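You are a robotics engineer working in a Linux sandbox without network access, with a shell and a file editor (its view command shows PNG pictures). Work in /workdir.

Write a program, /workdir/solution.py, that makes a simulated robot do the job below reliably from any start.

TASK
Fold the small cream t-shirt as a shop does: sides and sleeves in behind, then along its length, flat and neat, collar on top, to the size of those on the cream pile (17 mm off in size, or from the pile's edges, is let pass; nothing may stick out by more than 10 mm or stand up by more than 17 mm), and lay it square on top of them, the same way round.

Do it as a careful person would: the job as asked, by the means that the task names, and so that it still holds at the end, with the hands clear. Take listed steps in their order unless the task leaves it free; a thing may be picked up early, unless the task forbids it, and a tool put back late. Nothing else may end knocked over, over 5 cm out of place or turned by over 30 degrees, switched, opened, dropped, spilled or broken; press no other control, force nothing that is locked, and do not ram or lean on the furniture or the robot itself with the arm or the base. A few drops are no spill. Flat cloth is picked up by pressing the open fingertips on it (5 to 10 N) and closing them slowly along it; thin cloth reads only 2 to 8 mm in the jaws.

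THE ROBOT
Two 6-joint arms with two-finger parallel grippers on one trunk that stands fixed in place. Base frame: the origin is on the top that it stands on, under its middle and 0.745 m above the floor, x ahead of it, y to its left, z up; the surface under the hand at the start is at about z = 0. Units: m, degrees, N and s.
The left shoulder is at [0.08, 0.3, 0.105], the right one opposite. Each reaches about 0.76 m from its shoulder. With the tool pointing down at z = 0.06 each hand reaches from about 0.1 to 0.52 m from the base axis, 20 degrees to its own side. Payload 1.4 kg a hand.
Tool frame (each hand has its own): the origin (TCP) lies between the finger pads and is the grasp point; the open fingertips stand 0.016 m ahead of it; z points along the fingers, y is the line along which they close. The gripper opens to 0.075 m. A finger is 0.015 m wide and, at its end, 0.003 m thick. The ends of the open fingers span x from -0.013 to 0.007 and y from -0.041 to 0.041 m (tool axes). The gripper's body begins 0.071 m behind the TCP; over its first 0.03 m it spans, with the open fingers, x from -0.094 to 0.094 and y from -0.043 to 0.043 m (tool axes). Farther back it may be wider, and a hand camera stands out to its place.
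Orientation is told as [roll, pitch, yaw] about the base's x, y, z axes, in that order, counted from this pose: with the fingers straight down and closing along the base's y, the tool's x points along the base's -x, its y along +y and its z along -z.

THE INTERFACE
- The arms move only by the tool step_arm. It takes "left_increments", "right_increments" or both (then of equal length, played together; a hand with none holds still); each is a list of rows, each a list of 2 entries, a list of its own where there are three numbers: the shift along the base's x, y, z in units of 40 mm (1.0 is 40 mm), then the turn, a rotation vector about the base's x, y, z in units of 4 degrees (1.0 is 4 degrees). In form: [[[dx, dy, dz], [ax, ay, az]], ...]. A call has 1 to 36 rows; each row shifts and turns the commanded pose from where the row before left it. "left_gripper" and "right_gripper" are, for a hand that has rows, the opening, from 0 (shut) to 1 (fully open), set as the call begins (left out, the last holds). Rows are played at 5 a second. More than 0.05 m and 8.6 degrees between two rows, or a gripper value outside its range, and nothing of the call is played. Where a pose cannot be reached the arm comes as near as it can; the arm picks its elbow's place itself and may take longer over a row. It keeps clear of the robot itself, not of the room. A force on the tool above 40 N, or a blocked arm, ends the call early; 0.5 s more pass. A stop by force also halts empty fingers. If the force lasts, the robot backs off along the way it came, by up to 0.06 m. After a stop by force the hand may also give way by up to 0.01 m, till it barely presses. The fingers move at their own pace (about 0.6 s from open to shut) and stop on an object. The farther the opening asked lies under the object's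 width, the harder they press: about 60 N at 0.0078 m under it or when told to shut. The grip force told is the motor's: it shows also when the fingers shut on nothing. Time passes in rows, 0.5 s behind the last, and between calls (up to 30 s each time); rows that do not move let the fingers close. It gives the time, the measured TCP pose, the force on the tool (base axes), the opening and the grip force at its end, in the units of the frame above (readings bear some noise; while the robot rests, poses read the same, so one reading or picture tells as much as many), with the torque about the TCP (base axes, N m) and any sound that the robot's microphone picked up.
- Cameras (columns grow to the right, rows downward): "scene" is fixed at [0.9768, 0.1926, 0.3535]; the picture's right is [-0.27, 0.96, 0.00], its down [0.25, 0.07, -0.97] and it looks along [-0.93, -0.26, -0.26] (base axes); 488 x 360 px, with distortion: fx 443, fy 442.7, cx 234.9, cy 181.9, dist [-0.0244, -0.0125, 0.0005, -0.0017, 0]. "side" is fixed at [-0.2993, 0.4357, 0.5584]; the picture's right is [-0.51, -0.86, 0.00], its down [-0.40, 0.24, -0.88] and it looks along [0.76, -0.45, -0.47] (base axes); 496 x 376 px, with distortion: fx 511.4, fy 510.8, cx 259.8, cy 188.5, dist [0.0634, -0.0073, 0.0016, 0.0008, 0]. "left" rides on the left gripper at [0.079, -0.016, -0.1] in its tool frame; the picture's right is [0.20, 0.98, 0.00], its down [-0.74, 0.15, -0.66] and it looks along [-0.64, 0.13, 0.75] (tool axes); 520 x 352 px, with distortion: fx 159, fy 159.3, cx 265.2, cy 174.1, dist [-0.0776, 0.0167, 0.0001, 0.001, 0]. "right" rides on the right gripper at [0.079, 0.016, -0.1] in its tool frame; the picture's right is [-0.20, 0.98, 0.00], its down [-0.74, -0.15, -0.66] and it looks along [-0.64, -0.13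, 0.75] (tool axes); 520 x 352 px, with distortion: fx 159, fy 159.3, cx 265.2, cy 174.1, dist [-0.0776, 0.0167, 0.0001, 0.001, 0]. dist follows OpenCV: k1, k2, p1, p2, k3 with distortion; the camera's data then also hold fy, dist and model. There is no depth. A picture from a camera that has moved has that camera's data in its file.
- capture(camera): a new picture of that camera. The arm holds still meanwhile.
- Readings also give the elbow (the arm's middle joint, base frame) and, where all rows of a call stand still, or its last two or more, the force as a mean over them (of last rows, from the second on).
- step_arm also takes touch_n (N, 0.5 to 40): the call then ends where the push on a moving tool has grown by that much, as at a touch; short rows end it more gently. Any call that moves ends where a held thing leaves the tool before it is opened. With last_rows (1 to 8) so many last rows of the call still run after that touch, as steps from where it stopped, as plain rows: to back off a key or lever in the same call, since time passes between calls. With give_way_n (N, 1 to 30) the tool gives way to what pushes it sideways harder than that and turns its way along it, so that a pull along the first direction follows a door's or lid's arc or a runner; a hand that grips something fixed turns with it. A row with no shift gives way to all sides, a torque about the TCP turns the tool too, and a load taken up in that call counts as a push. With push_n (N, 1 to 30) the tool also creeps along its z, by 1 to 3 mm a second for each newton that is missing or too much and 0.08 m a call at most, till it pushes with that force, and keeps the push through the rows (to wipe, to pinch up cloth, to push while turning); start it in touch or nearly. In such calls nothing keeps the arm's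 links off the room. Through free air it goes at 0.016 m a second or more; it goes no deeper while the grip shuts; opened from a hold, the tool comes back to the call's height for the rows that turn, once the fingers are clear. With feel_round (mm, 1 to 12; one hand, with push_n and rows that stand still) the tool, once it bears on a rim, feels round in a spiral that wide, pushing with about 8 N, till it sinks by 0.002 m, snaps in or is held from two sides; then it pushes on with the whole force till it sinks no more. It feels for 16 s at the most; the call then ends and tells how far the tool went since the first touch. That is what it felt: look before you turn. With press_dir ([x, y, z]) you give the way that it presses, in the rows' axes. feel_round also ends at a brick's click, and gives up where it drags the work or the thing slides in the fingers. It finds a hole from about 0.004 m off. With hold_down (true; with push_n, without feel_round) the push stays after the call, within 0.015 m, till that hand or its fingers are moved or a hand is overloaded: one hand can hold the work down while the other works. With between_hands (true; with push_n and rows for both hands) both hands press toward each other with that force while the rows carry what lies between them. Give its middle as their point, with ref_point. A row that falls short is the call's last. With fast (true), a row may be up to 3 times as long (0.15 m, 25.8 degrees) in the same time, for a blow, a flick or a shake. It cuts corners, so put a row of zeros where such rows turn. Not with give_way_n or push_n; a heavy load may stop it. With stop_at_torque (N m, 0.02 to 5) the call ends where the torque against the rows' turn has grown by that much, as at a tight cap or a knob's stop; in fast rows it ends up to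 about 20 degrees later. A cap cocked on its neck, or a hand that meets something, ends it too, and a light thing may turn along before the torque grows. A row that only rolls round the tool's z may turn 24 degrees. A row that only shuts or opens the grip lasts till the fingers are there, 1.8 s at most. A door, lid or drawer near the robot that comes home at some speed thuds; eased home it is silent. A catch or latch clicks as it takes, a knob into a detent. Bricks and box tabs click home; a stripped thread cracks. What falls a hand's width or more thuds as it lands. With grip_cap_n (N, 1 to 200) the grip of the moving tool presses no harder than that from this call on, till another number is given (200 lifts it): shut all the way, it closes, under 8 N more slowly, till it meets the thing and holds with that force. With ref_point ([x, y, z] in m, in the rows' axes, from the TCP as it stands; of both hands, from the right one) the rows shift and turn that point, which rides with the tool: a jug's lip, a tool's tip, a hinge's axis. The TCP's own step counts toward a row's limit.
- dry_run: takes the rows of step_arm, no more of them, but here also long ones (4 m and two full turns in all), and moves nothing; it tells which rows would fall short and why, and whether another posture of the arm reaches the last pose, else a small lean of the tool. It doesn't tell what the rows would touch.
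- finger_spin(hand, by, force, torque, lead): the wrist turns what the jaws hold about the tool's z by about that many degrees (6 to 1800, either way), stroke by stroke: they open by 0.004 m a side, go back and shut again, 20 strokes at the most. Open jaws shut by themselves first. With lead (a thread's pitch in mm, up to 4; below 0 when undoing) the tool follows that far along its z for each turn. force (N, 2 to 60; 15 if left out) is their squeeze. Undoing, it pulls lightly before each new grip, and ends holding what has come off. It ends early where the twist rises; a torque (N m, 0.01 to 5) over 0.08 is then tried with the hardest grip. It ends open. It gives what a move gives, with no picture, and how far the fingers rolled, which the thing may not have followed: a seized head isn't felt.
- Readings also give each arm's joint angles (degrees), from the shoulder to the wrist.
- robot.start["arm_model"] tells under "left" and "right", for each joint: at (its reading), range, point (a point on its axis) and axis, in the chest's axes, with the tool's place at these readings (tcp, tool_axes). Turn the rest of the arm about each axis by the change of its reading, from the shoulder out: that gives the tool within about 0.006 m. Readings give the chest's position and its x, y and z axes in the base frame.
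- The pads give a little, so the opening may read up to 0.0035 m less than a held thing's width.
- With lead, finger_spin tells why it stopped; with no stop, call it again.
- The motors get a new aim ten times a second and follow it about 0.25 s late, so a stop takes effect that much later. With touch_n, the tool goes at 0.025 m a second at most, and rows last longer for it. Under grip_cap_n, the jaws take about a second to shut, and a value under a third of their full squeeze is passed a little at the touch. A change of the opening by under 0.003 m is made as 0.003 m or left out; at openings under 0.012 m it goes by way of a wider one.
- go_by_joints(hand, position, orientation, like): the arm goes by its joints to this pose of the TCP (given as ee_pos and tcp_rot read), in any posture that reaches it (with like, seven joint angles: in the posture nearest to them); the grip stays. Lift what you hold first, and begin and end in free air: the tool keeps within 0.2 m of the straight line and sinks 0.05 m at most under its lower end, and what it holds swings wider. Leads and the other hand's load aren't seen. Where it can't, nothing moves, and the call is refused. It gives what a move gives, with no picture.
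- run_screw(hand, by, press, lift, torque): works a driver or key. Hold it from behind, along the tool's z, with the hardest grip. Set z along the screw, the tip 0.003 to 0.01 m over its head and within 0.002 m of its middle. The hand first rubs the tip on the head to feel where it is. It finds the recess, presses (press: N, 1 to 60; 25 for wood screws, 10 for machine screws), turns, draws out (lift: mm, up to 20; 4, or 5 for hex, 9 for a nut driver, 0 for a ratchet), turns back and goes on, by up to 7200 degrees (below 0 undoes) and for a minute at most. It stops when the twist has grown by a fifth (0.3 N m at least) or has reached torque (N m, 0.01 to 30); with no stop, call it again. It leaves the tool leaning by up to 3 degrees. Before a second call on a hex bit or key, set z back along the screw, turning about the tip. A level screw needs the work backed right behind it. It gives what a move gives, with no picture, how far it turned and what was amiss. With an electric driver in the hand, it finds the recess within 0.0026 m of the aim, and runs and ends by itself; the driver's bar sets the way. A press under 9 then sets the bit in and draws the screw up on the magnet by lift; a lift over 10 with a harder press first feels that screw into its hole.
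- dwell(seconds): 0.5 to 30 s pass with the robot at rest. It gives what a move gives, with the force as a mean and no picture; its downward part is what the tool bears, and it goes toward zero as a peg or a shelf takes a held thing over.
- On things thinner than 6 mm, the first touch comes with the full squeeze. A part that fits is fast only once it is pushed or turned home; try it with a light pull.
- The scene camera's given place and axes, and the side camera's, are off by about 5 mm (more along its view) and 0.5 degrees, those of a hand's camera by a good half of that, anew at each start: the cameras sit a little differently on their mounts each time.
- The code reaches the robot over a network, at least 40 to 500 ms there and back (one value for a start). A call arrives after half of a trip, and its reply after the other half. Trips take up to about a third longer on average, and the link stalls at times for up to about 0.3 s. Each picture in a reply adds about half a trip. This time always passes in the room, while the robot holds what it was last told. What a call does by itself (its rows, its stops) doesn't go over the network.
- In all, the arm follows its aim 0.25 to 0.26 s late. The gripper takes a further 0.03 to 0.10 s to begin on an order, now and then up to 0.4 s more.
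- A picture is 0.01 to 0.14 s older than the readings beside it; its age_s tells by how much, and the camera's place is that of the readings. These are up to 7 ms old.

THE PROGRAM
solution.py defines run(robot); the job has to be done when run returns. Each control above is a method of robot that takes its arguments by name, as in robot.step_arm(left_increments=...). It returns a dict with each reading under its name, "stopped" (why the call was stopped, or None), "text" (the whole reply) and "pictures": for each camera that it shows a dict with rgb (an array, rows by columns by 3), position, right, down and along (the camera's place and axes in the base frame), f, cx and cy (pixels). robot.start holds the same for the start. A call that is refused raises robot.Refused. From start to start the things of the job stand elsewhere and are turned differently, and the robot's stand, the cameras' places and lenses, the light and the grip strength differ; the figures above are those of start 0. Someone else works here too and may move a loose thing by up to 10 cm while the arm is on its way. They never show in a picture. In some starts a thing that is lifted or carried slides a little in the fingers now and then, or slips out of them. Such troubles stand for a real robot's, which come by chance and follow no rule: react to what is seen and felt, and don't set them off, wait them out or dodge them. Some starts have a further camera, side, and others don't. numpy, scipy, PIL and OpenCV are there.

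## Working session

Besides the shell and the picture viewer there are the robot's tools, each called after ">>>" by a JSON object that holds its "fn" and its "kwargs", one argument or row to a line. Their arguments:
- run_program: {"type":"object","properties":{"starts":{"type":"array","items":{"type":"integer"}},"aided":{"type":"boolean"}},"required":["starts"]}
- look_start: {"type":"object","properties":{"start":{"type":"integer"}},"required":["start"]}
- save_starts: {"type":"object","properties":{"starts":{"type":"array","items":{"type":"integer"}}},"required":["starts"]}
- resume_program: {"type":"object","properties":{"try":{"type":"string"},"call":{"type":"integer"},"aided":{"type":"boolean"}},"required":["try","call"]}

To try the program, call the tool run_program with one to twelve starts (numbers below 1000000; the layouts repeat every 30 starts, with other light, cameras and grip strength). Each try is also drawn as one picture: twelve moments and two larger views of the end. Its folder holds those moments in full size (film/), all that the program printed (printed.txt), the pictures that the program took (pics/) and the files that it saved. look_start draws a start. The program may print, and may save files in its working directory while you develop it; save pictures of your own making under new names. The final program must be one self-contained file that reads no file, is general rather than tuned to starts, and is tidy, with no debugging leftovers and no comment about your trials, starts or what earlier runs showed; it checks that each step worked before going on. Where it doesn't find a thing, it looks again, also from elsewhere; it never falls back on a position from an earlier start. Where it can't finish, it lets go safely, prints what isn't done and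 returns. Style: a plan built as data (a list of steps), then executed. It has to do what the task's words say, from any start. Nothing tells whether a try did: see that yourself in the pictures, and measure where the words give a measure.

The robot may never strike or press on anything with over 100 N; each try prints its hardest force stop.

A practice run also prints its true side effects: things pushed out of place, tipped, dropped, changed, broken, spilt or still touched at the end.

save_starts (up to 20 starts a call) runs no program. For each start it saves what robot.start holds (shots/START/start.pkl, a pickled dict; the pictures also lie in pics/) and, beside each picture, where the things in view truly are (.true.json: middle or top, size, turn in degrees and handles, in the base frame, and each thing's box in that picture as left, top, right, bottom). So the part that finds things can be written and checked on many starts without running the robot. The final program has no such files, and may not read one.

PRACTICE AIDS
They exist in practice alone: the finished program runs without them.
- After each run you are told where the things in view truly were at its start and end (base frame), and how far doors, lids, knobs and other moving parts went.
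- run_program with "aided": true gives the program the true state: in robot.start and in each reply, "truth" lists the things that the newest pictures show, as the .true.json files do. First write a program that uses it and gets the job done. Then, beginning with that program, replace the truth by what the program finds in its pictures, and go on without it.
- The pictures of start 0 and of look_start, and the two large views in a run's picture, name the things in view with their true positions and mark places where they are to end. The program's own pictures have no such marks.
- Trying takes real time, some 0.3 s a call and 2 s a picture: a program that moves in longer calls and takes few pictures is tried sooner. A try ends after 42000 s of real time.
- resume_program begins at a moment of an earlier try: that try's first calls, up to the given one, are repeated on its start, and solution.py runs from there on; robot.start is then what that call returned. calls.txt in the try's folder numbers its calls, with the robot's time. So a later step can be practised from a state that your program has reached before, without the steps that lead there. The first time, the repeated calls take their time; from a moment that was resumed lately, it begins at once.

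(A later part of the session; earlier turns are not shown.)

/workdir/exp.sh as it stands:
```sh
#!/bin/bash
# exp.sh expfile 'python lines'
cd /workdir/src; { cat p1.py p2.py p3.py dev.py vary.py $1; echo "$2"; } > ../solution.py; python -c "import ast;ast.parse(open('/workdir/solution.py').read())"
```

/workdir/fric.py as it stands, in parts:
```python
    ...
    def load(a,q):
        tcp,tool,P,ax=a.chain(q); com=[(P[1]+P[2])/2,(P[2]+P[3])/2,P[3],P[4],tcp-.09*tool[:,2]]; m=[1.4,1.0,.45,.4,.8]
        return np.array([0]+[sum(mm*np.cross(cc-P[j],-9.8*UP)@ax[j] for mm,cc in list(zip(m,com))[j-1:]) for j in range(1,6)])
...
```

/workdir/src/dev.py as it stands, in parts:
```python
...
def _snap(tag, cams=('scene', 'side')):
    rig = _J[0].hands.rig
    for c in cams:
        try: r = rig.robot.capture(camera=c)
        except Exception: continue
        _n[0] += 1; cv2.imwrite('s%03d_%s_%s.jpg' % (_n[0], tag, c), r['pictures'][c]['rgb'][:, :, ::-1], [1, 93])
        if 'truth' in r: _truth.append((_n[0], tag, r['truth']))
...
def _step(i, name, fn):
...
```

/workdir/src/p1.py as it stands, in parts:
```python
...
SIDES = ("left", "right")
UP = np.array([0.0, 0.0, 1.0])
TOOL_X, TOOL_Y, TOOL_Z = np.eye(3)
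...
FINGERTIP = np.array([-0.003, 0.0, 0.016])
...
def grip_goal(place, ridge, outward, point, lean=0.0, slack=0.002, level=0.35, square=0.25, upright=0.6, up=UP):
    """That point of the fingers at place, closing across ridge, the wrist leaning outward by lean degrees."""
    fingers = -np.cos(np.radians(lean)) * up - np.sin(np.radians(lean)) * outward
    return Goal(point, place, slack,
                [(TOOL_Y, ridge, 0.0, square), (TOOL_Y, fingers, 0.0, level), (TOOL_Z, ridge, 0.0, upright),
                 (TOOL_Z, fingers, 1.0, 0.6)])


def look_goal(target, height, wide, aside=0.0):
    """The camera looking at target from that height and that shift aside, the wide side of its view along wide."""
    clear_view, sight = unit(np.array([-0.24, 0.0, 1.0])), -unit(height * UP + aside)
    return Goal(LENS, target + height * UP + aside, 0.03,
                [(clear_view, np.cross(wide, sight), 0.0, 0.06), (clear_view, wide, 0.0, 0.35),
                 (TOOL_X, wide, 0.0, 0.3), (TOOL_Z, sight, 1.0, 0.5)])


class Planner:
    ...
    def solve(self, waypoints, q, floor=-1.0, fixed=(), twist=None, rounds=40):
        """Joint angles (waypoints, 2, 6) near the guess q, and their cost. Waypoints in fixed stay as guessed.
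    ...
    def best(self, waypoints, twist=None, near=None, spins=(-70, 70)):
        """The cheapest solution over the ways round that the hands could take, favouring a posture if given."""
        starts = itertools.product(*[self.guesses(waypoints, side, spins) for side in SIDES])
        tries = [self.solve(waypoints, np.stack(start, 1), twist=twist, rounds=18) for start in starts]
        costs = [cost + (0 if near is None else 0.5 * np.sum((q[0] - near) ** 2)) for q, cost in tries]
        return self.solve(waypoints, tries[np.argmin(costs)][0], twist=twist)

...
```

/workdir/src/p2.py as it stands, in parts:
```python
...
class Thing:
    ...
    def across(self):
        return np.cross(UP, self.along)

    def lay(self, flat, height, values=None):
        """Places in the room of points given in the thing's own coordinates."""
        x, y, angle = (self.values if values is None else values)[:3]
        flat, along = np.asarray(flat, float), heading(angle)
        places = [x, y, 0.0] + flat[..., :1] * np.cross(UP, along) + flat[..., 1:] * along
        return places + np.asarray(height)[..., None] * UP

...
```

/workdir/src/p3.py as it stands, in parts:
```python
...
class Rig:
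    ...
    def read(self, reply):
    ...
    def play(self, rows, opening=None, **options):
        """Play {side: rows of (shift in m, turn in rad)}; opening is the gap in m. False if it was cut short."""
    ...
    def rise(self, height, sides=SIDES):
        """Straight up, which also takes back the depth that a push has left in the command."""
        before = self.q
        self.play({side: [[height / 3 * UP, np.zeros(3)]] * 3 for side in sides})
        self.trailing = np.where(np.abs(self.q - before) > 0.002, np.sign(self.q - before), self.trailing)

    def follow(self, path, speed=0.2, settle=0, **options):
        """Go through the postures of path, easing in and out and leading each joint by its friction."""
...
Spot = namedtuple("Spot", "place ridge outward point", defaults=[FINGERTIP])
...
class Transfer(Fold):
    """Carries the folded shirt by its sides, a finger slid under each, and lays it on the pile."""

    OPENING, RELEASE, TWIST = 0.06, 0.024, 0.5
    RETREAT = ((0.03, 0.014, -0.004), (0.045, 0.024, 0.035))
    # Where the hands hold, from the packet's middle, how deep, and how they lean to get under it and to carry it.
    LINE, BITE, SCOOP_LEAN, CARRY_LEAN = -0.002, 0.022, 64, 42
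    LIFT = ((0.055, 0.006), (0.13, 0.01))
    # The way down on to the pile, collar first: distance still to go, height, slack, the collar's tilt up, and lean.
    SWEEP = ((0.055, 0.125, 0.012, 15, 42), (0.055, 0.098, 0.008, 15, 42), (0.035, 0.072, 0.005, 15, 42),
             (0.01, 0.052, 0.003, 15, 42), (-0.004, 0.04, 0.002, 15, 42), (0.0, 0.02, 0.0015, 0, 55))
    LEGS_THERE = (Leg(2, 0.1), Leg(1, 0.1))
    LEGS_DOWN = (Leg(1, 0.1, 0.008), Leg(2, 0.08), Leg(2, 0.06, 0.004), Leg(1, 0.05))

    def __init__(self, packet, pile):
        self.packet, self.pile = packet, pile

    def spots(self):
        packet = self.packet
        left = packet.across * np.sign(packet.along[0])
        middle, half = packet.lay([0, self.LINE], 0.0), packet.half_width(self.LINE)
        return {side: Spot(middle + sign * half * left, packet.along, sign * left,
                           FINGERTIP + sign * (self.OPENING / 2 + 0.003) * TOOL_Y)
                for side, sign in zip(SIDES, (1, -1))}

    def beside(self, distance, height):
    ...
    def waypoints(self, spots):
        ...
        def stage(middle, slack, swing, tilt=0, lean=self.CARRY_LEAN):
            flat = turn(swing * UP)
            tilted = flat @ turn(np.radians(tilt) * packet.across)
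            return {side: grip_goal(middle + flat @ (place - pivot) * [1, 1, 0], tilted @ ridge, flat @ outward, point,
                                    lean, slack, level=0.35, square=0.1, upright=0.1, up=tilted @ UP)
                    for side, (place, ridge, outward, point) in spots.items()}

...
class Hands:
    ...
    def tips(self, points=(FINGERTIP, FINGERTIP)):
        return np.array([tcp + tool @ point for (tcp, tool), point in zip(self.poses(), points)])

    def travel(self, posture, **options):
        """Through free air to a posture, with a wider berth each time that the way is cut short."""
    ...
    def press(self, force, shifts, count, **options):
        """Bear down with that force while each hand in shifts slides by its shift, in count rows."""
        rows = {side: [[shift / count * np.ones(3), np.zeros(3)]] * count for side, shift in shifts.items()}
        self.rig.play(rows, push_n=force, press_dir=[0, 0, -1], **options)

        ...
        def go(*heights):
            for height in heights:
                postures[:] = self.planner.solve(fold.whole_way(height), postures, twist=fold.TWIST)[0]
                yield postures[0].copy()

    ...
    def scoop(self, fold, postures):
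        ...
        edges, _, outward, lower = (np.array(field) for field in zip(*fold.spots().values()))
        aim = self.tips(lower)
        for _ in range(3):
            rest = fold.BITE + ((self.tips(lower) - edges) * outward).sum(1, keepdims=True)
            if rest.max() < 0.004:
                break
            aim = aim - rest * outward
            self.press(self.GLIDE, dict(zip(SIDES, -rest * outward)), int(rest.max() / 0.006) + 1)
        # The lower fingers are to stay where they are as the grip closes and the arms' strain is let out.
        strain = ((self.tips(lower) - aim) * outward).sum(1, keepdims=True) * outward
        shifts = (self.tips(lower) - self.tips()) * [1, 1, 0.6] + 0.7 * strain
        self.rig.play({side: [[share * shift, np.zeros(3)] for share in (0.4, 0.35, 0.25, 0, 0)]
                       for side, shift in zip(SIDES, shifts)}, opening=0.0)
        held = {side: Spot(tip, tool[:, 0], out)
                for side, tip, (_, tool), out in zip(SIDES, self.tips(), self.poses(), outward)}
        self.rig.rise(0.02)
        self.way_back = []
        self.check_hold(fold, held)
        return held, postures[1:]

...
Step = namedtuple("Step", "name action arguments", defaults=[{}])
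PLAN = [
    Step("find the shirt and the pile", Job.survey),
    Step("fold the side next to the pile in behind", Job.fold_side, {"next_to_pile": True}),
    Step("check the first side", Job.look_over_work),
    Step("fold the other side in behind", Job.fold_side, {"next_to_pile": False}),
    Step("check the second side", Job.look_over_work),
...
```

```bash
cd /workdir && cat src/p2.py
```

```text
# -------------------------------------------------------------------- vision

class View:
    """A hand camera's picture, with its lens and its place."""

    FINGER_END = [(0.008, -0.001, 0.019), (0.008, 0.005, 0.019), (-0.014, -0.001, 0.019), (0.008, 0.01, -0.02),
                  (-0.03, -0.001, -0.02), (0.008, -0.001, -0.02)]
    FINGER_ROOT = FINGER_END[3:] + [(0.008, 0.03, -0.05), (0.0, 0.035, -0.075), (0.0, 0.0, -0.075), (-0.07, 0.0, -0.07)]
    BODY = [(x, y, z) for x in (0.0, -0.09) for y in (-0.05, 0.05) for z in (-0.056, -0.11)]

    def __init__(self, picture, side, q, tcp, tool, gap):
        self.side, self.q, self.tcp, self.tool, self.gap = side, q, tcp, tool, gap
        self.lens = picture
        self.read_axes = np.column_stack([picture[name] for name in ("right", "down", "along")])
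        self.read_place = np.array(picture["position"], float)
        self.axes, self.place = self.read_axes, self.read_place
        logs = np.log(cv2.GaussianBlur(picture["rgb"].astype(np.float32), (0, 0), 0.8) + 4)
        self.light = logs[..., 1].copy()
        self.warmth = logs[..., 0] - logs[..., 2]
        self.purple = logs[..., 2] - 1.5 * logs[..., 1] + 0.5 * logs[..., 0]
        self.clear = np.ones(self.light.shape, np.float32)
        parts = [np.array(self.BODY)] + [(np.array(part) + [0, gap / 2, 0]) * [1, sign, 1]
                                         for part in (self.FINGER_END, self.FINGER_ROOT) for sign in (1, -1)]
        for part in parts:
            cv2.fillConvexPoly(self.clear, cv2.convexHull(self.project(tcp + part @ tool.T).astype(np.int32)), 0)
        self.clear = cv2.erode(self.clear, np.ones((7, 7)), borderValue=0)
        self.obstacles, self.moves = np.zeros((0, 4)), None

    def project(self, points):
        local = (points - self.place) @ self.axes
        depth = np.maximum(local[..., 2], 1e-3)
        x, y = local[..., 0] / depth, local[..., 1] / depth
        k1, k2, p1, p2, _ = self.lens["dist"]
        r2 = np.minimum(x * x + y * y, 6.0)
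        gain = 1 + k1 * r2 + k2 * r2 * r2
        column = self.lens["f"] * (x * gain + 2 * p1 * x * y + p2 * r2 * (1 + 2 * x * x / (x * x + y * y + 1e-9)))
        row = self.lens["fy"] * (y * gain + 2 * p2 * x * y + p1 * r2 * (1 + 2 * y * y / (x * x + y * y + 1e-9)))
        return np.clip(np.stack([column + self.lens["cx"], row + self.lens["cy"]], -1), -3000, 3000)

    def slopes(self, points):
        """How the pixel of each point moves with the point: (points, 2, 3)."""
        return np.stack([self.project(points + 1e-4 * axis) - self.project(points) for axis in np.eye(3)], -1) / 1e-4

    def sample(self, image, pixels):
        """The image at these pixels; NaN outside the picture and on the hand."""
        at = [pixels[..., 1], pixels[..., 0]]
        clear = map_coordinates(self.clear, at, order=0) > 0
        return np.where(clear, map_coordinates(image, at, order=1), np.nan)

    def hidden(self, points):
        """Which points lie behind the obstacles, each a ball's middle and radius."""
        rays, offsets = unit(points - self.place), self.obstacles[:, :3] - self.place
        ahead = rays @ offsets.T
        aside = np.sqrt(np.maximum((offsets ** 2).sum(-1) - ahead ** 2, 0))
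        return ((ahead > 0) & (aside < self.obstacles[:, 3] + 0.005)).any(-1)

    def from_above(self, image, points):
        """The image laid out on a grid of points."""
        return np.where(self.hidden(points), np.nan, self.sample(image, self.project(points)))

    def lens_shift(self):
        """How far the camera sits off its given place in tool axes, going by the fingertips; None if unclear."""
        shifts = []
        for sign in (1, -1):
            end = self.tcp + self.tool @ [0.006, sign * (self.gap / 2 + 0.0015), 0.016]
            apex, root = self.project(np.array([end, end + self.tool @ [-0.002, sign * 0.001, -0.022]]))
            way = unit(apex - root)
            along, across = np.meshgrid(np.arange(-16, 9, 0.25), np.arange(-9, 9.1, 0.25), indexing="ij")
            pixels = apex + along[..., None] * way + across[..., None] * np.array([-way[1], way[0]])
            light = np.exp(map_coordinates(self.light, [pixels[..., 1], pixels[..., 0]], order=1))
            dark, bright = np.percentile(light[:16], 10), np.percentile(light[-16:], 10)
            finger = light < (dark + bright) / 2
            if bright < 1.6 * dark or finger[-4:].any():
                return None
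            finger &= along > along[finger].max() - 4
            if np.ptp(across[finger]) > 8:
                return None
            miss = pixels[finger].mean(0) + 1.5 * way - apex
            shifts.append(-np.linalg.pinv(self.slopes(end[None])[0]) @ miss)
        return self.tool.T @ np.mean(shifts, 0)


def trace(corners, step=0.009):
    """Points along a row of corners, each with the normal to the right of the way."""
    points, normals = [], []
    for first, second in zip(corners, corners[1:]):
        count = max(1, round(np.linalg.norm(second - first) / step))
        points += [first + (second - first) * (k + 0.5) / count for k in range(count)]
        normals += [unit(second - first)[::-1] * [1, -1]] * count
    return np.array(points), np.array(normals)


def both_halves(points, normals):
    return np.vstack([points, points * [-1, 1]]), np.vstack([normals, normals * [-1, 1]])


class Thing:
    """Something flat whose values begin with x, y and heading.

    Its own coordinates are (across, along); along runs from the collar toward the hem.
    """

    RELIEF = 0.0
    values, found = np.zeros(3), False

    @property
    def along(self):
        return heading(self.values[2])

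    @property
    def across(self):
        return np.cross(UP, self.along)

    def lay(self, flat, height, values=None):
        """Places in the room of points given in the thing's own coordinates."""
        x, y, angle = (self.values if values is None else values)[:3]
        flat, along = np.asarray(flat, float), heading(angle)
        places = [x, y, 0.0] + flat[..., :1] * np.cross(UP, along) + flat[..., 1:] * along
        return places + np.asarray(height)[..., None] * UP

    def own(self, places):
        offset = places - self.lay([0, 0], 0.0)
        return np.stack([offset @ self.across, offset @ self.along], -1)

    def facing(self, view):
        """The outline points that can be matched from the view's place."""
        return True

    def marks(self, view):
        """Points of the print in own coordinates, and the pixels where the view shows them."""
        return np.zeros((0, 2)), np.zeros((0, 2))


class Shirt(Thing):
    """The shirt. Further values: stretch, shear, bend, loft, three for each folded edge, and their thickness."""

    LENGTH, HALF_BODY, HALF_SPAN = 0.434, 0.1664, 0.256
    PATTERN = np.array([(0, 0.001), (0.03, -0.002), (0.054, -0.012), (0.066, -0.001), (0.135, 0.0275), (0.165, 0.042),
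                        (HALF_SPAN, 0.095), (0.202, 0.184), (0.166, 0.17), (HALF_BODY, LENGTH), (0, LENGTH)])
    PRINT = np.array([0.0, 0.15])
    PATCHES = np.array([(0, 0.122), (-0.034, 0.14), (0.034, 0.14), (-0.034, 0.172), (0.034, 0.172), (0, 0.16), (0, 0.22)])
    HEIGHT, ROLL = 0.003, 0.006
    SPREAD = np.array([0.04, 0.04, 0.12] + [0.0003] * 4 + [0.008] * 6 + [0.003])
    EDGE = {1: slice(7, 10), -1: slice(10, 13)}

    def __init__(self):
        self.values = np.zeros(len(self.SPREAD))
        self.folded, self.extent = [], self.LENGTH
        self.print_image = None
        self.retrace()

    @property
    def middle(self):
        return self.lay([0, self.extent / 2], 0.0)

    def edge(self, side, along, values=None):
        """How far the folded edge on that side lies from the middle line."""
        top, hem, bulge = (self.values if values is None else values)[self.EDGE[side]]
        share = along / self.LENGTH
        return top + (hem - top) * share + 4 * bulge * share * (1 - share)

    def midway(self, along):
        """The place on the table midway between the folded edges."""
        return self.warp([(self.edge(1, along) - self.edge(-1, along)) / 2, along], 0.0)

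    def retrace(self):
        flat, normals = both_halves(*trace(self.PATTERN))
        owner = np.zeros(len(flat))
        for side in self.folded:
            keep = side * flat[:, 0] < 0.078
            along = np.arange(0.025, self.LENGTH - 0.01, 0.009)
            flat = np.vstack([flat[keep], np.column_stack([0 * along, along])])
            normals = np.vstack([normals[keep], np.tile([side, 0], (len(along), 1))])
            owner = np.r_[owner[keep], np.full(len(along), side)]
        keep = flat[:, 1] <= self.extent
        self.flat, self.normals, self.owner = flat[keep], normals[keep], owner[keep]
        self.roughness = np.where(self.owner != 0, 0.003, 0.002 if self.folded else 0.0012)

    def warp(self, flat, height, values=None):
        values = self.values if values is None else values
        stretch, shear, bend = values[3:6]
        across, along = np.moveaxis(np.asarray(flat, float), -1, 0)
        middle = along - self.LENGTH / 2
        bent = [across + bend * middle ** 2, along + stretch * middle + across * (shear - 2 * bend * middle)]
        return self.lay(np.stack(bent, -1), height, values)

    def outline(self, values=None, eye=UP):
        """Points of the outline; a folded edge is round, so its outline depends on where the eye is."""
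        values = self.values if values is None else values
        flat, rolled = self.flat.copy(), self.owner != 0
        for side in self.folded:
            flat[self.owner == side, 0] = side * self.edge(side, flat[self.owner == side, 1], values)
        slant = np.arctan2(((flat - self.own(eye)) * self.normals).sum(-1), eye[2])
        flat += (rolled * self.ROLL * (np.cos(slant) - 1))[:, None] * self.normals
        loft = (slant > 0) * values[13]
        rolled_height = self.ROLL * (1 + np.sin(slant)) + loft
        plain_height = self.HEIGHT + 0.001 * len(self.folded) + 0.4 * loft
        return self.warp(flat, np.where(rolled, rolled_height, plain_height), values)

    def on_print(self, flat, values=None):
        return self.warp(flat, self.HEIGHT + (self.values if values is None else values)[6], values)

    def print_in(self, view):
        """The chest as the view shows it, one pixel to the millimetre."""
        grid = np.stack(np.meshgrid(np.arange(-80, 81), np.arange(75, 266)), -1) / 1000
        return view.from_above(view.light, self.on_print(grid)).astype(np.float32)

    def marks(self, view):
        found, half, reach = [], 16, 9
        if self.print_image is not None:
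            seen = self.print_in(view)
            for patch in self.PATCHES:
                column, row = np.round(patch * 1000).astype(int) + [80, -75]
                known, window = (image[row - size:row + size + 1, column - size:column + size + 1]
                                 for image, size in ((self.print_image, half), (seen, half + reach)))
                if np.isnan(known).any() or np.isnan(window).mean() > 0.1:
                    continue
                scores = cv2.matchTemplate(np.nan_to_num(window, nan=np.nanmedian(window)), known, cv2.TM_CCOEFF_NORMED)
                weights = np.maximum(scores - scores.max() + 0.04, 0)
                shift = np.array([(weights * index).sum() for index in np.indices(scores.shape)[::-1]]) / weights.sum()
                if scores.max() > 0.72 and np.abs(shift - reach).max() < reach - 1.5:
                    found.append((patch, view.project(self.on_print(patch + (shift - reach) / 1000))))
        return np.array(found).reshape(-1, 2, 2).transpose(1, 0, 2)


class Pile(Thing):
    """The top shirt of the pile. Further values: its height."""

    WIDTH, LENGTH = 0.189, 0.229
    PATTERN = np.array([(0, -0.102), (0.03, -0.104), (0.054, -0.111), (0.066, -0.103), (0.091, -0.095), (0.092, 0.1),
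                        (0.08, 0.112), (0, 0.112)])
    PRINT = np.array([0.0, 0.048])
    HEIGHT = 0.029
    SPREAD = np.array([0.04, 0.04, 0.12, 0.002])

    def __init__(self):
        self.values = np.zeros(len(self.SPREAD))
        self.flat, self.normals = both_halves(*trace(self.PATTERN))
        self.roughness = np.full(len(self.flat), 0.003)

    @property
    def top(self):
        return self.HEIGHT + self.values[3] + 0.013

    def outline(self, values=None, eye=UP):
        return self.lay(self.flat, self.HEIGHT + (self.values if values is None else values)[3], values)

    def facing(self, view):
        """The edges behind which the camera sees the table and not the shirt below."""
        return ((self.flat - self.own(view.place)) * self.normals).sum(-1) > 0.3 * (view.place[2] - self.HEIGHT)

    def distance(self, places):
        beyond = np.abs(self.own(places)) - [self.WIDTH / 2, self.LENGTH / 2]
        beyond = np.concatenate([beyond, places[..., 2:] - self.top], -1)
        return np.linalg.norm(np.maximum(beyond, 0), axis=-1) + np.minimum(beyond.max(-1), 0)


class Packet(Thing):
    """The shirt once it is folded. Further values: the height that it lies at, its thickness, and six of shape."""

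    PATTERN = np.array([(0, -0.102), (0.03, -0.104), (0.054, -0.113), (0.066, -0.103), (0.091, -0.094), (0.086, 0.1),
                        (0.074, 0.113), (0, 0.113)])
    PRINT = Pile.PRINT
    HEIGHT, RELIEF = 0.018, 1.0
    SPREAD = np.array([0.015, 0.015, 0.05, 0.0003, 0.15, 0.005, 0.005, 0.008, 0.003, 0.004, 0.007])

    def __init__(self):
        self.values = np.zeros(len(self.SPREAD))
        self.flat, self.normals = both_halves(*trace(self.PATTERN))
        self.roughness = np.full(len(self.flat), 0.0035)
        across, along = np.clip(self.flat / [0.08, 0.1], -1, 1).T
        side, none = np.sign(across) * (np.abs(across) > 0.85), 0 * along
        # Width at the shoulders and at the fold, length, shear, one side longer, and the collar off the middle.
        self.shapes = np.array([(side * (1 - along) / 2, none), (side * (1 + along) / 2, none), (none, along / 2),
                                (along, across), (none, along * across), ((side == 0) & (along < 0), none)]).T
        self.thickness = np.interp(along, [-1.0, -0.5, 1.0], [0.012, 0.028, 0.034])

    @property
    def middle(self):
        return self.lay([0, 0], self.values[3] + self.HEIGHT)

    def shape(self, values=None):
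        return self.flat + self.shapes @ (self.values if values is None else values)[5:]

    def half_width(self, along):
        return np.interp(along, [-0.1, 0.1], self.PATTERN[4:6, 0] + self.values[5:7])

    def outline(self, values=None, eye=UP):
        """Points of the outline: high up on the edges that the eye looks over, low down on those that it faces."""
        values = self.values if values is None else values
        slant = np.arctan2(((self.flat - self.own(eye)) * self.normals).sum(-1), eye[2])
        height = (1 + values[4]) * self.thickness * (0.5 + 0.35 * np.tanh(3 * slant))
        return self.lay(self.shape(values), values[3] + height, values)


def search(thing, views, avoid=None):
    """The x, y and heading at which the thing's outline and print best match the views.

    A thing that has been found before is sought only round about where it was. avoid is another thing's print.
    """
    cell = 0.005
    grid = np.stack(np.meshgrid(np.arange(-0.1, 0.9, cell), np.arange(-0.7, 0.7, cell), indexing="ij"), -1)
    places = np.concatenate([grid, np.full(grid.shape[:2] + (1,), thing.HEIGHT)], -1)
    layers = []
    for view in views:
        warmth, purple = (view.from_above(image, places) for image in (view.warmth, view.purple))
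        slope = np.stack(np.gradient(cv2.GaussianBlur(warmth, (5, 5), 1.0)), -1)
        slope /= np.maximum(np.linalg.norm(slope, axis=-1, keepdims=True), 0.06)
        spot = np.clip((purple - np.nanpercentile(purple, 70)) / 0.15 - 0.5, 0, 1)
        layers.append(np.nan_to_num(np.dstack([slope, spot])))
    evidence = cv2.GaussianBlur(np.sum(layers, 0), (0, 0), 1.5) * 3
    evidence[..., :2] /= np.maximum(np.linalg.norm(evidence[..., :2], axis=-1, keepdims=True), 1)
    evidence[..., 2] = cv2.blur(np.minimum(evidence[..., 2], 1), (15, 15))
    if avoid is not None:
        evidence[np.linalg.norm(places - avoid, axis=-1) < 0.1, 2] = -1
    spectra = np.fft.rfft2(evidence, axes=(0, 1))
    flat = thing.own(thing.outline())
    best, allowed = (-np.inf, None), (grid[..., 0] > 0.05) & (np.abs(grid[..., 1]) < 0.55)
    if thing.found:
        allowed &= np.linalg.norm(grid - thing.values[:2], axis=-1) < 0.14
    for angle in np.radians(np.arange(0, 360, 4)):
        pose = (0.0, 0.0, angle)
        cells = np.round(thing.lay(np.vstack([flat, thing.PRINT]), 0.0, pose)[:, :2] / cell).astype(int)
        stencil = np.zeros(evidence.shape)
        stencil[cells[:-1, 0], cells[:-1, 1], :2] = thing.lay(thing.normals, 0.0, pose)[:, :2] / len(flat)
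        stencil[cells[-1, 0], cells[-1, 1], 2] = 0.6
        scores = np.fft.irfft2((spectra * np.fft.rfft2(stencil, axes=(0, 1)).conj()).sum(-1), evidence.shape[:2])
        scores *= allowed
        if scores.max() > best[0]:
            best = (scores.max(), np.r_[grid[np.unravel_index(scores.argmax(), scores.shape)], angle])
    return best[1]


def room_beyond(pile, view):
    """How far to the side the view shows the table going on beyond the pile, by the wood's warm colour."""
    sideways = np.arange(np.abs(pile.outline()[:, 1]).max() + 0.025, 0.7, 0.002)
    x, y = np.meshgrid(pile.values[0] + np.arange(-0.12, 0.12, 0.01), np.sign(pile.values[1]) * sideways)
    warmth = np.sort(np.nan_to_num(view.from_above(view.warmth, np.dstack([x, y, 0 * x])), nan=-1.0), axis=1)[:, -6]
    return sideways[np.argmax(warmth < np.median(warmth[:8]) - 0.2)]


class World:
    """Kalman estimate of the flaws in the arms' readings and of where the shirt and the pile are."""

    TWIST_SPREADS = [(0.018, 0.013)] + [(0.002, 0.002)] * 5 + [(0.005, 0.004)]
    ANGLE_SPREADS = np.radians([0.7, 1.7, 1.5, 2.7, 1.3, 2.0, 0.0])
    PASSING = np.radians(0.2)
    SHAKE = np.array([0.002] * 3 + [0.0006] * 3)
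    MATCH = 0.5

    def __init__(self, arms):
        self.arms = dict(zip(SIDES, arms))
        self.things = self.shirt, self.packet, self.pile = Shirt(), Packet(), Pile()
        blocks = [self.flaw_covariance(arm) for arm in arms]
        blocks += [np.diag(spread ** 2) for spread in (Shirt.SPREAD, Packet.SPREAD, Pile.SPREAD, self.SHAKE)]
        ends = np.cumsum([len(block) for block in blocks])
        names = (*SIDES, *self.things, "shake")
        self.slots = {name: np.arange(end - len(block), end) for name, end, block in zip(names, ends, blocks)}
        self.mean, self.cov = np.zeros(ends[-1]), block_diag(*blocks)
        self.last_q = {side: self.arms[side].rest for side in SIDES}
        self.random = np.random.default_rng(0)

    def flaw_covariance(self, arm):
        blocks = []
        for axis, angle, (tilt, shift) in zip([*arm.axes, UP], self.ANGLE_SPREADS, self.TWIST_SPREADS):
            blocks += [tilt ** 2 * np.eye(3) + angle ** 2 * np.outer(axis, axis), shift ** 2 * np.eye(3)]
        return block_diag(*blocks, self.PASSING ** 2 * np.eye(6))

    def adopt(self, mean):
        self.mean = mean
        for thing in self.things:
            thing.values = mean[self.slots[thing]]

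    def forget(self, slots, values, spread):
        """Set these values anew, unrelated to all else."""
        self.cov[slots, :] = self.cov[:, slots] = 0
        self.cov[slots, slots] = np.square(spread)
        self.mean[slots] = values
        self.adopt(self.mean)

    def true_arm(self, side, nudge=0.0):
        return self.arms[side].flawed(self.mean[self.slots[side]] + nudge)

    def correction(self, side, q):
        """The turn and shift that take the hand from where it is read to where it truly is."""
        read, true = self.arms[side].chain(q), self.true_arm(side).chain(q)
        rot = true[1] @ read[1].T
        return rot, true[0] - rot @ read[0]

    def camera_moves(self, view):
        """How the view's camera turns and shifts with the state: (6, state)."""
        tcp, tool = self.true_arm(view.side).chain(view.q)[:2]
        slots, moves = self.slots[view.side], np.zeros((6, len(self.mean)))
        for slot, nudge in zip(slots, 1e-5 * np.eye(len(slots))):
            moved, turned = self.true_arm(view.side, nudge).chain(view.q)[:2]
            swing = turn_between(tool, turned)
            moves[:, slot] = np.r_[swing, moved - tcp + np.cross(swing, view.place - tcp)] / 1e-5
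        moves[:, self.slots["shake"]] = np.eye(6)
        return moves

    def drift(self, side, q):
        """Let the passing errors fade by how far the arm has moved."""
        kept = 0.97 * np.exp(-np.linalg.norm(q - self.last_q[side]) / 0.8)
        slots = self.slots[side][-6:]
        self.mean[slots] *= kept
        self.cov[slots, :] *= kept
        self.cov[:, slots] *= kept
        self.cov[slots, slots] += (1 - kept ** 2) * self.PASSING ** 2
        self.last_q[side] = q

    def touch(self, side, q, points, height, spread):
        """Take in that the lowest of these points of the tool is at that height."""
        def lowest(nudge):
            tcp, tool = self.true_arm(side, nudge).chain(q)[:2]
            return tcp[2] + (points @ tool[2]).min()

        self.drift(side, q)
        slots, row = self.slots[side], np.zeros(len(self.mean))
        row[slots] = [(lowest(nudge) - lowest(0.0)) / 1e-5 for nudge in 1e-5 * np.eye(len(slots))]
        gain = self.cov @ row / (row @ self.cov @ row + spread ** 2)
        self.adopt(self.mean + gain * (height - lowest(0.0)))
        self.cov = self.cov - np.outer(gain, row @ self.cov)

    def settle(self, view):
        """Put the view's camera where the estimate has it."""
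        rot, shift = self.correction(view.side, view.q)
        shake = self.mean[self.slots["shake"]]
        view.axes = turn(shake[:3]) @ rot @ view.read_axes
        view.place = rot @ view.read_place + shift + shake[3:]

    def sensitivity(self, view, thing, locate):
        """The pixels of the points locate(values), their slopes, and how they move with the state."""
        points = locate(thing.values)
        moves = np.zeros(points.shape + (len(self.mean),))
        for slot, nudge in zip(self.slots[thing], 1e-5 * np.eye(len(thing.values))):
            moves[..., slot] = (locate(thing.values + nudge) - points) / 1e-5
        moves -= np.cross(np.eye(3), points[:, None] - view.place).transpose(0, 2, 1) @ view.moves[:3] + view.moves[3:]
        slopes = view.slopes(points)
        return view.project(points), slopes, slopes @ moves

    def edges(self, view, thing, offsets):
        """For the outline points in view: the step in colour at offsets across the edge, and how the edge moves."""
        pixels, slopes, moves = self.sensitivity(view, thing, lambda values: thing.outline(values, view.place))
        outward = thing.normals[:, :1] * thing.across + thing.normals[:, 1:] * thing.along
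        tangent = np.einsum("nij,nj->ni", slopes, np.cross(UP, outward))
        normal = unit(tangent[:, ::-1] * [1, -1] + 1e-9)
        scale = np.einsum("ni,nij,nj->n", normal, slopes, outward)
        normal *= np.sign(scale)[:, None]
        outer, inner = (view.sample(view.warmth, pixels[:, None] + (offsets[:, None] + side) * normal[:, None])
                        for side in (1.5, -1.5))
        steps = outer - inner
        seen = ~np.isnan(steps[:, np.abs(offsets) <= 2]).any(1) & thing.facing(view) & ~view.hidden(thing.outline())
        seen &= np.abs(scale) > 120
        upward = np.einsum("ni,ni->n", normal, slopes[..., 2])
        noise = 1.6 * np.hypot(0.45, np.hypot(scale, thing.RELIEF * upward) * thing.roughness)
        return np.nan_to_num(steps[seen]), np.einsum("ni,nij->nj", normal, moves)[seen], noise[seen], seen

    def rough_fit(self, view, things):
        """Move the estimate to the best of many drawn guesses, narrowing the draw round by round."""
        offsets = np.arange(-40.0, 41.0)
        parts = [self.edges(view, thing, offsets) for thing in things]
        steps, moves = (np.vstack([part[i] for part in parts]) for i in (0, 1))
        if len(steps) < 10:
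            return
        root = np.linalg.cholesky(self.cov + 1e-12 * np.eye(len(self.cov)))
        basis = np.linalg.svd(moves @ root, full_matrices=False)[2][:9].T
        moves, centre, spread = moves @ root @ basis, np.zeros(9), 1.3 * np.eye(9)
        for blur in (4.0, 3.0, 2.0, 1.5, 1.0):
            response = cv2.GaussianBlur(np.clip(steps, 0, 0.3), (0, 1), blur) * blur
            draws = centre + self.random.standard_normal((2500, 9)) @ spread.T
            where = np.clip(np.round(draws @ moves.T).astype(int) + 40, 0, 80)
            scores = response[np.arange(len(steps)), where].sum(1) - 0.05 * (draws ** 2).sum(1)
            elite = draws[np.argsort(scores)[-60:]]
            centre, spread = elite[-20:].mean(0), np.linalg.cholesky(1.5 * np.cov(elite.T) + 1e-6 * np.eye(9))
        self.adopt(self.mean + root @ basis @ centre)

    def observe(self, view, things, learn=True):
        """Fit the view to the things. Returns, for each, the share of its outline in view that was matched."""
        self.drift(view.side, view.q)
        self.forget(self.slots["shake"], 0.0, self.SHAKE)
        prior, information = self.mean.copy(), np.linalg.inv(self.cov + 1e-12 * np.eye(len(self.cov)))
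        self.settle(view)
        view.moves = self.camera_moves(view)
        self.rough_fit(view, things)
        for reach in (7, 5, 4, 4):
            self.settle(view)
            offsets = np.arange(-reach, reach + 0.1, 0.25)
            rows, misses, shares = [], [], []
            for thing in things:
                steps, moves, noise, _ = self.edges(view, thing, offsets)
                peaks = steps.max(1, initial=0)
                weights = np.maximum(steps - 0.65 * peaks[:, None], 0) + 1e-9
                miss, found = weights @ offsets / weights.sum(1) / noise, peaks > 0.1
                rows.append((moves / noise[:, None])[found])
                misses.append(miss[found])
                shares.append((found & (np.abs(miss) < 1.3)).sum() / len(miss) if len(miss) >= 12 else np.nan)
                flat, shown = thing.marks(view)
                if len(flat):
                    pixels, slopes, moves = self.sensitivity(view, thing, lambda values: thing.on_print(flat, values))
                    noise = np.hypot(0.4, 0.001 * np.linalg.norm(slopes, axis=-1))
                    rows.append((moves / noise[..., None]).reshape(-1, len(prior)))
                    misses.append(((shown - pixels) / noise).ravel())
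            rows, misses, step = np.vstack(rows), np.concatenate(misses), np.zeros(len(prior))
            for _ in range(4):
                weighted = rows.T / (1 + (misses - rows @ step) ** 2)
                pull = weighted @ misses + information @ (prior - self.mean)
                step = np.linalg.solve(information + weighted @ rows, pull)
            self.adopt(self.mean + step)
        self.settle(view)
        if not learn or any(share < self.MATCH for share in shares):
            self.adopt(prior)
        else:
            self.cov = np.linalg.inv(information + weighted @ rows)
        return shares
```

```bash
cd /workdir && head -c 900 src/exp3.py; echo ...; head -c 900 src/exp4.py; echo ...; head -c 1200 src/exp6.py; echo; ls runs | tr '\n' ' ' | cut -c1-1500; echo; python stage.py runs/033_start37 runs/033_start50; python -c "
import pickle;D=pickle.load(open('runs/033_start37/views.pkl','rb'));print([x for x in D['truth'][-1][2] if 'shirt' in x['name']])"
```

```text
# ---- experiment: single-stage half fold with a snapshot at each waypoint
def _half(j):
    fold, shirt = HalfFold(j.shirt), j.shirt
    j.planner.apart = fold.APART
    spots, postures = j.pinch(fold, j.planner.best(whole_way(fold), fold.TWIST)[0])
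    rest = fold.waypoints(spots), postures
    for n in X['legs']: rest = j.carry(fold, *rest, n, speed=0.08, settle=1)
    outward = spots["left"].outward; j.let_go(outward); slots = j.world.slots[shirt]
    j.world.forget(slots[:3], shirt.values[:3] + [*(fold.WAY[-1][0] * outward[:2]), 0], [0.015, 0.015, 0.04])
    shirt.extent = fold.LINE - 0.03; shirt.retrace(); j.look_over_shirt(); _snap('fold')
PLAN[3:5] = [('half', _step(3, 'half', _half), {})]
...

# ---- experiment: cross folds with a snapshot after each leg
def _cross(j, kind, legs):
    fold, shirt = kind(j.shirt), j.shirt
    j.planner.apart = fold.APART
    spots, postures = j.pinch(fold, j.planner.best(whole_way(fold), fold.TWIST)[0]); _snap('grip', ('scene',))
    rest = fold.waypoints(spots), postures
    for n in legs: rest = j.carry(fold, *rest, n, speed=0.08, settle=1)
    outward = spots["left"].outward; j.let_go(outward); slots = j.world.slots[shirt]
    j.world.forget(slots[:3], shirt.values[:3] + [*(fold.WAY[-1][0] * outward[:2]), 0], [0.015, 0.015, 0.04])
    shirt.extent = fold.LINE - 0.03; shirt.retrace(); j.look_over_shirt(); _snap('fold')
PLAN[3:] = [('one', _step(3, 'one', lambda j: _cross(j, HemTuck, X['legs1'])), {}), ('two', _step(4, 'two', lambda j: _cross(j, HalfFold, X['legs2'])), {}), ('end', _step(5, 'end', lambda j: None), {})]
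...

# ---- experiment: scoop the packet's sides
S6 = dict(lean=66, opening=0.06, out=0.012, bite=0.03, push=3.0, line=0.108)
def _scoop(self):
    fold = Transfer(self.shirt, self.pile); shirt = self.shirt; P = S6; fold.LINE = P['line']
    left = int(np.sign(shirt.across[1])); a = np.radians(P['lean'])
    def edges():
        return {hand: Spot(shirt.warp([side * shirt.edge(side, fold.LINE), fold.LINE], 0.0), shirt.along, side * shirt.across) for hand, side in zip(SIDES, (left, -left))}
    def goals(out, h, points):
        return {s: grip_goal(e.place + out * e.outward + h * UP, e.ridge, e.outward, points[s], P['lean'], slack=0.0007, level=0.04, square=0.06, upright=0.06) for s, e in edges().items()}
    q = self.planner.best([goals(P['out'], 0.05, {s: FINGERTIP for s in SIDES})] + fold.waypoints(fold.spots())[1:], fold.TWIST)[0]
    points = {s: FINGERTIP - np.sign(arm.chain(x)[1][2, 1]) * (P['opening'] / 2 + 0.003) * TOOL_Y for s, arm, x in zip(SIDES, self.planner.true_arms, q[0])}
    def at(out, h):
        q[:1] = self.planner.solve([goals(out, h, points)], q[:1])[0]; return q[0].copy()
    def lows(): return np.array([tcp + tool @ points[s] for s, (tcp, tool) in zip(SIDES, s
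004_start1 005_start12 005_start6 006_start13 006_start14 006_start16 006_start24 006_start25 006_start9 007_start12 007_start18 007_start26 007_start48 008_start1 008_start20 008_start9 009_start1 010_start1 010_start6 011_start12 011_start9 012_start1 012_start12 012_start18 012_start20 012_start6 012_start9 013_start1 013_start102 013_start12 013_start31 013_start39 013_start42 013_start61 013_start69 013_start72 013_start9 013_start91 013_start99 014_start1 014_start12 014_start18 014_start6 015_start6 016_start6 017_start6 018_start6 019_start6 020_start6 021_start6 022_start6 023_start1 023_start11 023_start12 023_start17 023_start18 023_start20 023_start7 023_start9 024_start17 025_start1 025_start12 025_start17 025_start18 025_start20 025_start9 026_start132 026_start30 026_start36 026_start37 026_start49 026_start50 026_start58 026_start78 027_start37 028_start37 029_start37 030_start50 031_start37 032_start132 033_start37 033_start50 

033_start37
   29 N643,-19 a178 top32 corn -86,10 80,4 -75,425 75,420 hem 3,421,2 26,412,1 slv -28,70,5 51,83,1
   41 N582,-32 a177 top39 corn -88,6 80,7 -71,332 71,330 hem -10,256,11 13,265,4 slv -33,67,5 46,80,1
   53 N332,-17 a175 top40 corn -99,5 81,4 -82,210 82,212 hem -10,54,7 23,65,4 slv -40,59,15 31,57,5
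033_start50
   29 N129,1 a7 top28 corn -87,7 88,8 -76,420 76,426 hem -3,417,2 -1,420,6 slv -64,63,15 66,66,1
   41 N196,37 a1 top41 corn -87,8 88,8 -72,338 72,321 hem -6,289,3 18,257,2 slv -63,64,15 66,66,1
   53 N462,46 a0 top41 corn -86,3 88,2 -79,208 79,208 hem -12,70,21 27,65,18 slv -66,59,25 64,55,18
[{'name': 'small cream t-shirt', 'centre': [0.346, 0.311, 0.057], 'corners': [[0.454, 0.224, 0.067], [0.457, 0.403, 0.041], [0.257, 0.397, 0.052], [0.25, 0.227, 0.057]], 'top_z': 0.084, 'own_corners': [[0.415, 0.323, 0.048], [0.397, 0.272, 0.048], [0.409, 0.346, 0.057], [0.408, 0.265, 0.055]], 'lies_open': 0.27, 'neck': [0.46, 0.303, 0.043]}, {'name': 'folded cream t-shirt', 'centre': [0.358, 0.298, 0.031], 'size': [0.189, 0.229, 0.021], 'yaw': -99.0, 'tilt': 0, 'foot_top_z': [0.021, 0.042]}, {'name': 'folded cream t-shirt', 'centre': [0.355, 0.284, 0.01], 'size': [0.189, 0.229, 0.021], 'yaw': -101.0, 'tilt': 0, 'foot_top_z': [-0.002, 0.022]}]
```

```bash
cd /workdir && cat crop.py; python crop.py v/a.png 3 420 033s37:held:-1:scene 033s37:gone:0:scene 033s37:end:0:scene 033s37:fold:-1:scene 033s50:fold:-1:scene 033s50:end:0:scene
```

```text
# crop.py out cols size run:tag:index ...  -> crops around the shirt (truth centre) from the fixed cameras
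import sys,glob,pickle,json,cv2,numpy as np
out,cols,size=sys.argv[1],int(sys.argv[2]),int(sys.argv[3]); ims=[]
for spec in sys.argv[4:]:
    run,tag,idx=spec.split(':')[:3]; d='runs/'+run.replace('s','_start'); D=pickle.load(open(d+'/views.pkl','rb'))
    for cam in (spec.split(':')[3:] or ('scene','side')):
        fs=sorted(glob.glob(f'{d}/s*_{tag}_{cam}.jpg'))
        if not fs: continue
        f=fs[int(idx)]; n=int(f.split('/')[-1][1:4]); im=cv2.imread(f)
        T=[x for m,_,t in D['truth'] if abs(m-n)<=1 for x in t if 'neck' in x]; c=np.array(T[0]['centre']); p=D['cams'][cam]
        l=(c-p['position'])@np.array([p['right'],p['down'],p['along']]).T; u=l[:2]/l[2]*p['f']+[p['cx'],p['cy']]; h=(float(__import__('os').environ.get('H',.17)) if tag in('held','end','gone') else .26)*p['f']/l[2]
        s=size/(2*h); im=cv2.warpAffine(im,np.array([[s,0,size/2-s*u[0]],[0,s,size/2-s*u[1]]]),(size,size),flags=cv2.INTER_CUBIC)
        im=np.clip((im/np.percentile(im,99))**.85*250,0,255).astype(np.uint8); cv2.putText(im,f'{run} {n} {tag}',(4,16),0,.5,(0,255,255),1); ims.append(im)
while len(ims)%cols: ims.append(0*ims[0])
cv2.imwrite(out,np.vstack([np.hstack(ims[i:i+cols]) for i in range(0,len(ims),cols)]),[1,88])
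```

View /workdir/v/a.png

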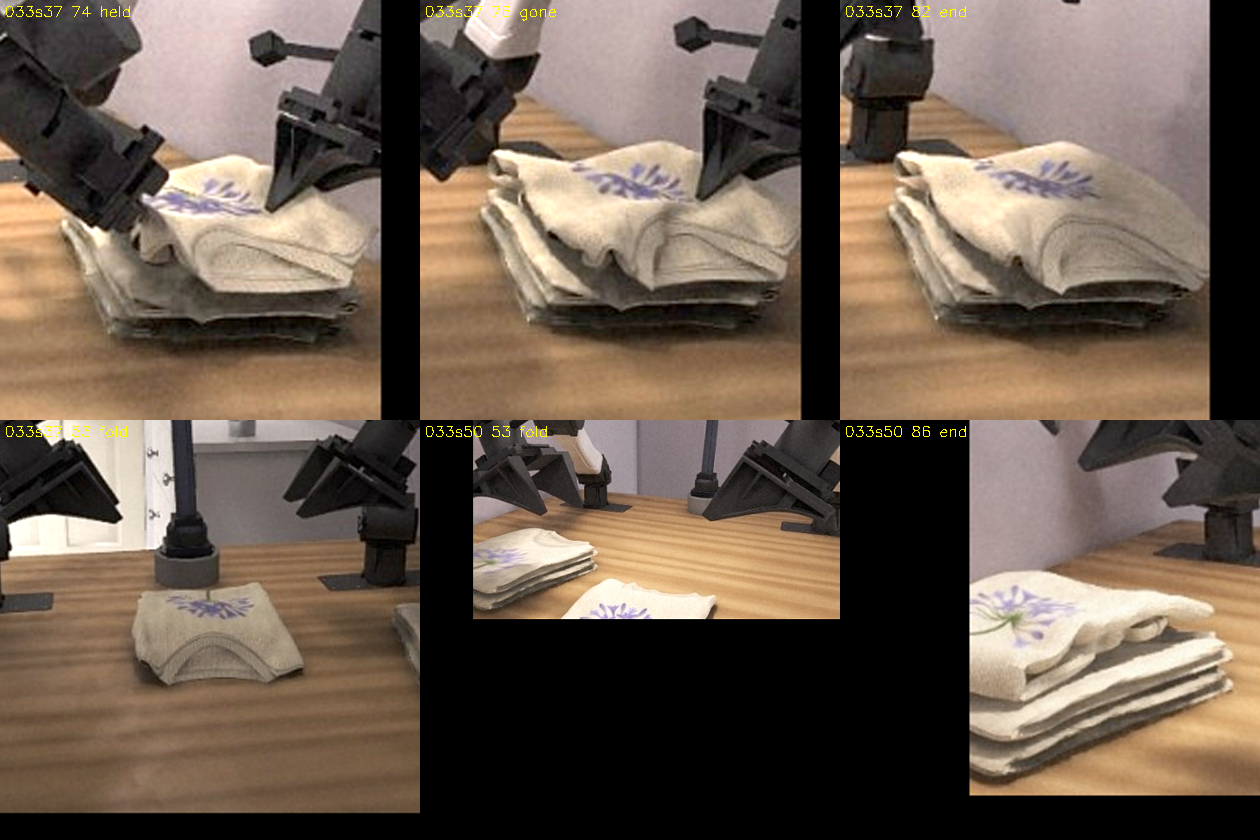

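```bash
cd /workdir && cp -r src src_033 && python - <<'E'
p='src/p3.py'; s=open(p).read()
old=s[s.index("        # The lower fingers are to stay where they are as the grip closes and the arms'"):s.index("        held = {side: Spot(tip, tool[:, 0], out)")]
new='''        # The table's friction has strained the arms. That is let out first, and then the grip closes
        # in stages, so that the lower fingers stay where they are.
        strain = ((self.tips(lower) - aim) * outward).sum(1, keepdims=True) * outward
        self.press(self.GLIDE, dict(zip(SIDES, strain)), 3)
        for opening in fold.CLOSING:
            shifts = (edges - fold.BITE * outward - self.tips(fold.lower_tips(opening))) * [1, 1, 0.6]
            self.rig.play({side: [[share * shift, np.zeros(3)] for share in (0.7, 0.3, 0)]
                           for side, shift in zip(SIDES, shifts)}, opening=opening)
'''
s=s.replace(old,new)
s=s.replace('''        return {side: Spot(middle + sign * half * left, packet.along, sign * left,
                           FINGERTIP + sign * (self.OPENING / 2 + 0.003) * TOOL_Y)
                for side, sign in zip(SIDES, (1, -1))}
''','''        return {side: Spot(middle + sign * half * left, packet.along, sign * left, point)
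                for side, sign, point in zip(SIDES, (1, -1), self.lower_tips(self.OPENING))}
''')
s=s.replace('''        self.packet, self.pile = packet, pile

''','''        self.packet, self.pile = packet, pile

    @staticmethod
    def lower_tips(opening):
        return [FINGERTIP + sign * (opening / 2 + 0.003) * TOOL_Y for sign in (1, -1)]

''')
s=s.replace("    OPENING, RELEASE, TWIST = 0.06, 0.024, 0.5\n","    OPENING, CLOSING, RELEASE, TWIST = 0.06, (0.036, 0.018, 0.0), 0.024, 0.5\n")
s=s.replace('''    LIFT = ((0.055, 0.006), (0.13, 0.01))
''','''    # Each hand gives in by this much, for a taut cloth would pull the packet aside as one hand lets go.
    EASE = 0.004
    LIFT = ((0.055, 0.006), (0.13, 0.01))
''')
s=s.replace('''            return {side: grip_goal(middle + flat @ (place - pivot) * [1, 1, 0], tilted @ ridge, flat @ outward, point,
                                    lean, slack, level=0.35, square=0.1, upright=0.1, up=tilted @ UP)
''','''            return {side: grip_goal(middle + flat @ (place - self.EASE * outward - pivot) * [1, 1, 0], tilted @ ridge,
                                    flat @ outward, point, lean, slack, square=0.1, upright=0.1, up=tilted @ UP)
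''')
open(p,'w').write(s)
E
cat > src/exp7.py <<'E'

# ---- experiment: does pressing flatten the packet?
def _pat(j):
    h, P = j.hands, j.packet
    left = P.across * np.sign(P.across[1]); q = None
    def top(tag):
        _snap(tag, ('scene',)); x = [x for x in _truth[-1][2] if 'neck' in x]; print(tag, x and (x[0]['top_z'], x[0]['centre']))
    for along, y in X:
        def goals(z): return {'left': grip_goal(P.lay([0, along], z) + y * left, P.along, left, FINGERTIP, level=.02, upright=.1), 'right': look_goal(np.array([.35, -.3, 0]), .3, TOOL_X)}
        if q is None: q = h.planner.best([goals(.07)], spins=[0])[0]; h.travel(q[0], opening=.03); top('start')
        else: q = h.planner.solve([goals(.06)], q)[0]; h.rig.follow(q, speed=.1)
        q = h.planner.solve([goals(.015)], q)[0]; h.rig.follow(q, speed=.1)
        h.press(14.0, {'left': 0.0}, 6); _snap('held', ('scene',)); h.rig.rise(.075, ['left']); top('gone')
PLAN[9:] = [Step('pat', _step(9, 'pat', _pat))]
E
./exp.sh exp7.py 'RESUME=("033_start%d"%START,9,9); X=[(.09,.06),(.09,0),(.09,-.06),(.06,-.03),(.06,.03),(0,0)]'; grep '^==' runs/033_start37/log.txt | tail -2;  grep '^==' runs/033_start50/log.txt | tail -2
```

```text
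== 9 lay it on the pile call 109
== 10 check how it lies call 154
== 9 lay it on the pile call 110
== 10 check how it lies call 161
```

>>> {"fn": "resume_program", "kwargs": {
  "try": "033_start37",
  "call": 109,
  "aided": true
}}

```text
start 37: the program ran to its end; ended at 203 s after 39 calls; force stops 0; side effects: none; picture: runs/034_start37/film.png
truly, at the start (base frame, m): small cream t-shirt middle [0.381, -0.123, 0.002], its own corners (two of the hem, then the upper outer ends) [[0.127, 0.006, 0.002], [0.177, -0.323, 0.002], [0.532, -0.355, 0.003], [0.456, 0.144, 0.003]], the middle of its top edge [0.582, -0.092, 0.002], 100% lying open; folded cream t-shirt middle [0.358, 0.298, 0.031], turned -99.0 degrees; folded cream t-shirt middle [0.355, 0.284, 0.01], turned -101.0 degrees; desk fan middle [0.602, -0.595, 0.215], turned -20.0 degrees; desk fan speed dial middle [0.578, -0.661, 0.062], turned to 0.0 degrees (shut 0.0, open 120.0); desk fan vanes middle [0.587, -0.635, 0.28], turned to 0.0 degrees (shut 0.0, open 180.0)
truly, at the end (base frame, m): small cream t-shirt middle [0.214, -0.009, 0.013], its own corners (two of the hem, then the upper outer ends) [[0.282, -0.003, 0.008], [0.268, -0.035, 0.004], [0.277, 0.027, 0.015], [0.276, -0.044, 0.005]], the middle of its top edge [0.331, -0.017, 0.002], 28% lying open; folded cream t-shirt middle [0.355, 0.284, 0.01], turned -101.0 degrees; folded cream t-shirt middle [0.358, 0.298, 0.031], turned -99.0 degrees; desk fan vanes middle [0.587, -0.635, 0.28], turned to 0.0 degrees (shut 0.0, open 180.0); desk fan middle [0.602, -0.595, 0.215], turned -20.0 degrees
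truly, parts that move: desk fan speed dial turns from 0 (shut) to 120 (open) degrees: 0 at the start, 0 to 0 on the way, 0 at the end; desk fan vanes turns from 0 (shut) to 180 (open) degrees: 0 at the start, 0 to 0 on the way, 0 at the end
start (0.04, [0.214, -0.006, 0.016])
gone (0.04, [0.214, -0.006, 0.015])
gone (0.039, [0.214, -0.006, 0.015])
gone (0.038, [0.213, -0.007, 0.015])
gone (0.036, [0.213, -0.008, 0.014])
gone (0.036, [0.213, -0.008, 0.014])
gone (0.034, [0.214, -0.009, 0.013])
The shirt lies folded on the pile.
```

```bash
cd /workdir && H=.13 python crop.py v/a.png 3 400 034s37:held:0:scene 034s37:gone:0:scene 034s37:gone:2:scene 034s37:gone:4:scene 034s37:held:5:scene 034s37:gone:5:scene; grep push runs/034_start37/log.txt | cut -c1-150
```

```text
t172 w813 n6 push=14.0 tips [138.4  64.4   9.2] [ 487.1 -297.6  340.3] gap [30.4 29.8] Fz 15.0 2.2 
t178 w852 n6 push=14.0 tips [135.3   3.5   8.7] [ 486.2 -299.8  341.1] gap [30.4 29.8] Fz 15.2 1.1 
t184 w887 n6 push=14.0 tips [130.5 -55.3   9.7] [ 486.2 -300.8  343.1] gap [30.4 29.8] Fz 13.0 0.2 
t189 w923 n6 push=14.0 tips [162.6 -28.6  10.5] [ 485.9 -299.6  341.5] gap [30.1 29.8] Fz 11.8 -0.1 
t195 w960 n6 push=14.0 tips [168.8  32.    9.1] [ 485.7 -300.2  341.7] gap [30.4 29.8] Fz 14.4 1.1 
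t202 w1003 n6 push=14.0 tips [223.7  -2.4  11.7] [ 485.  -299.4  343. ] gap [30.4 29.8] Fz 13.3 0.1 
```

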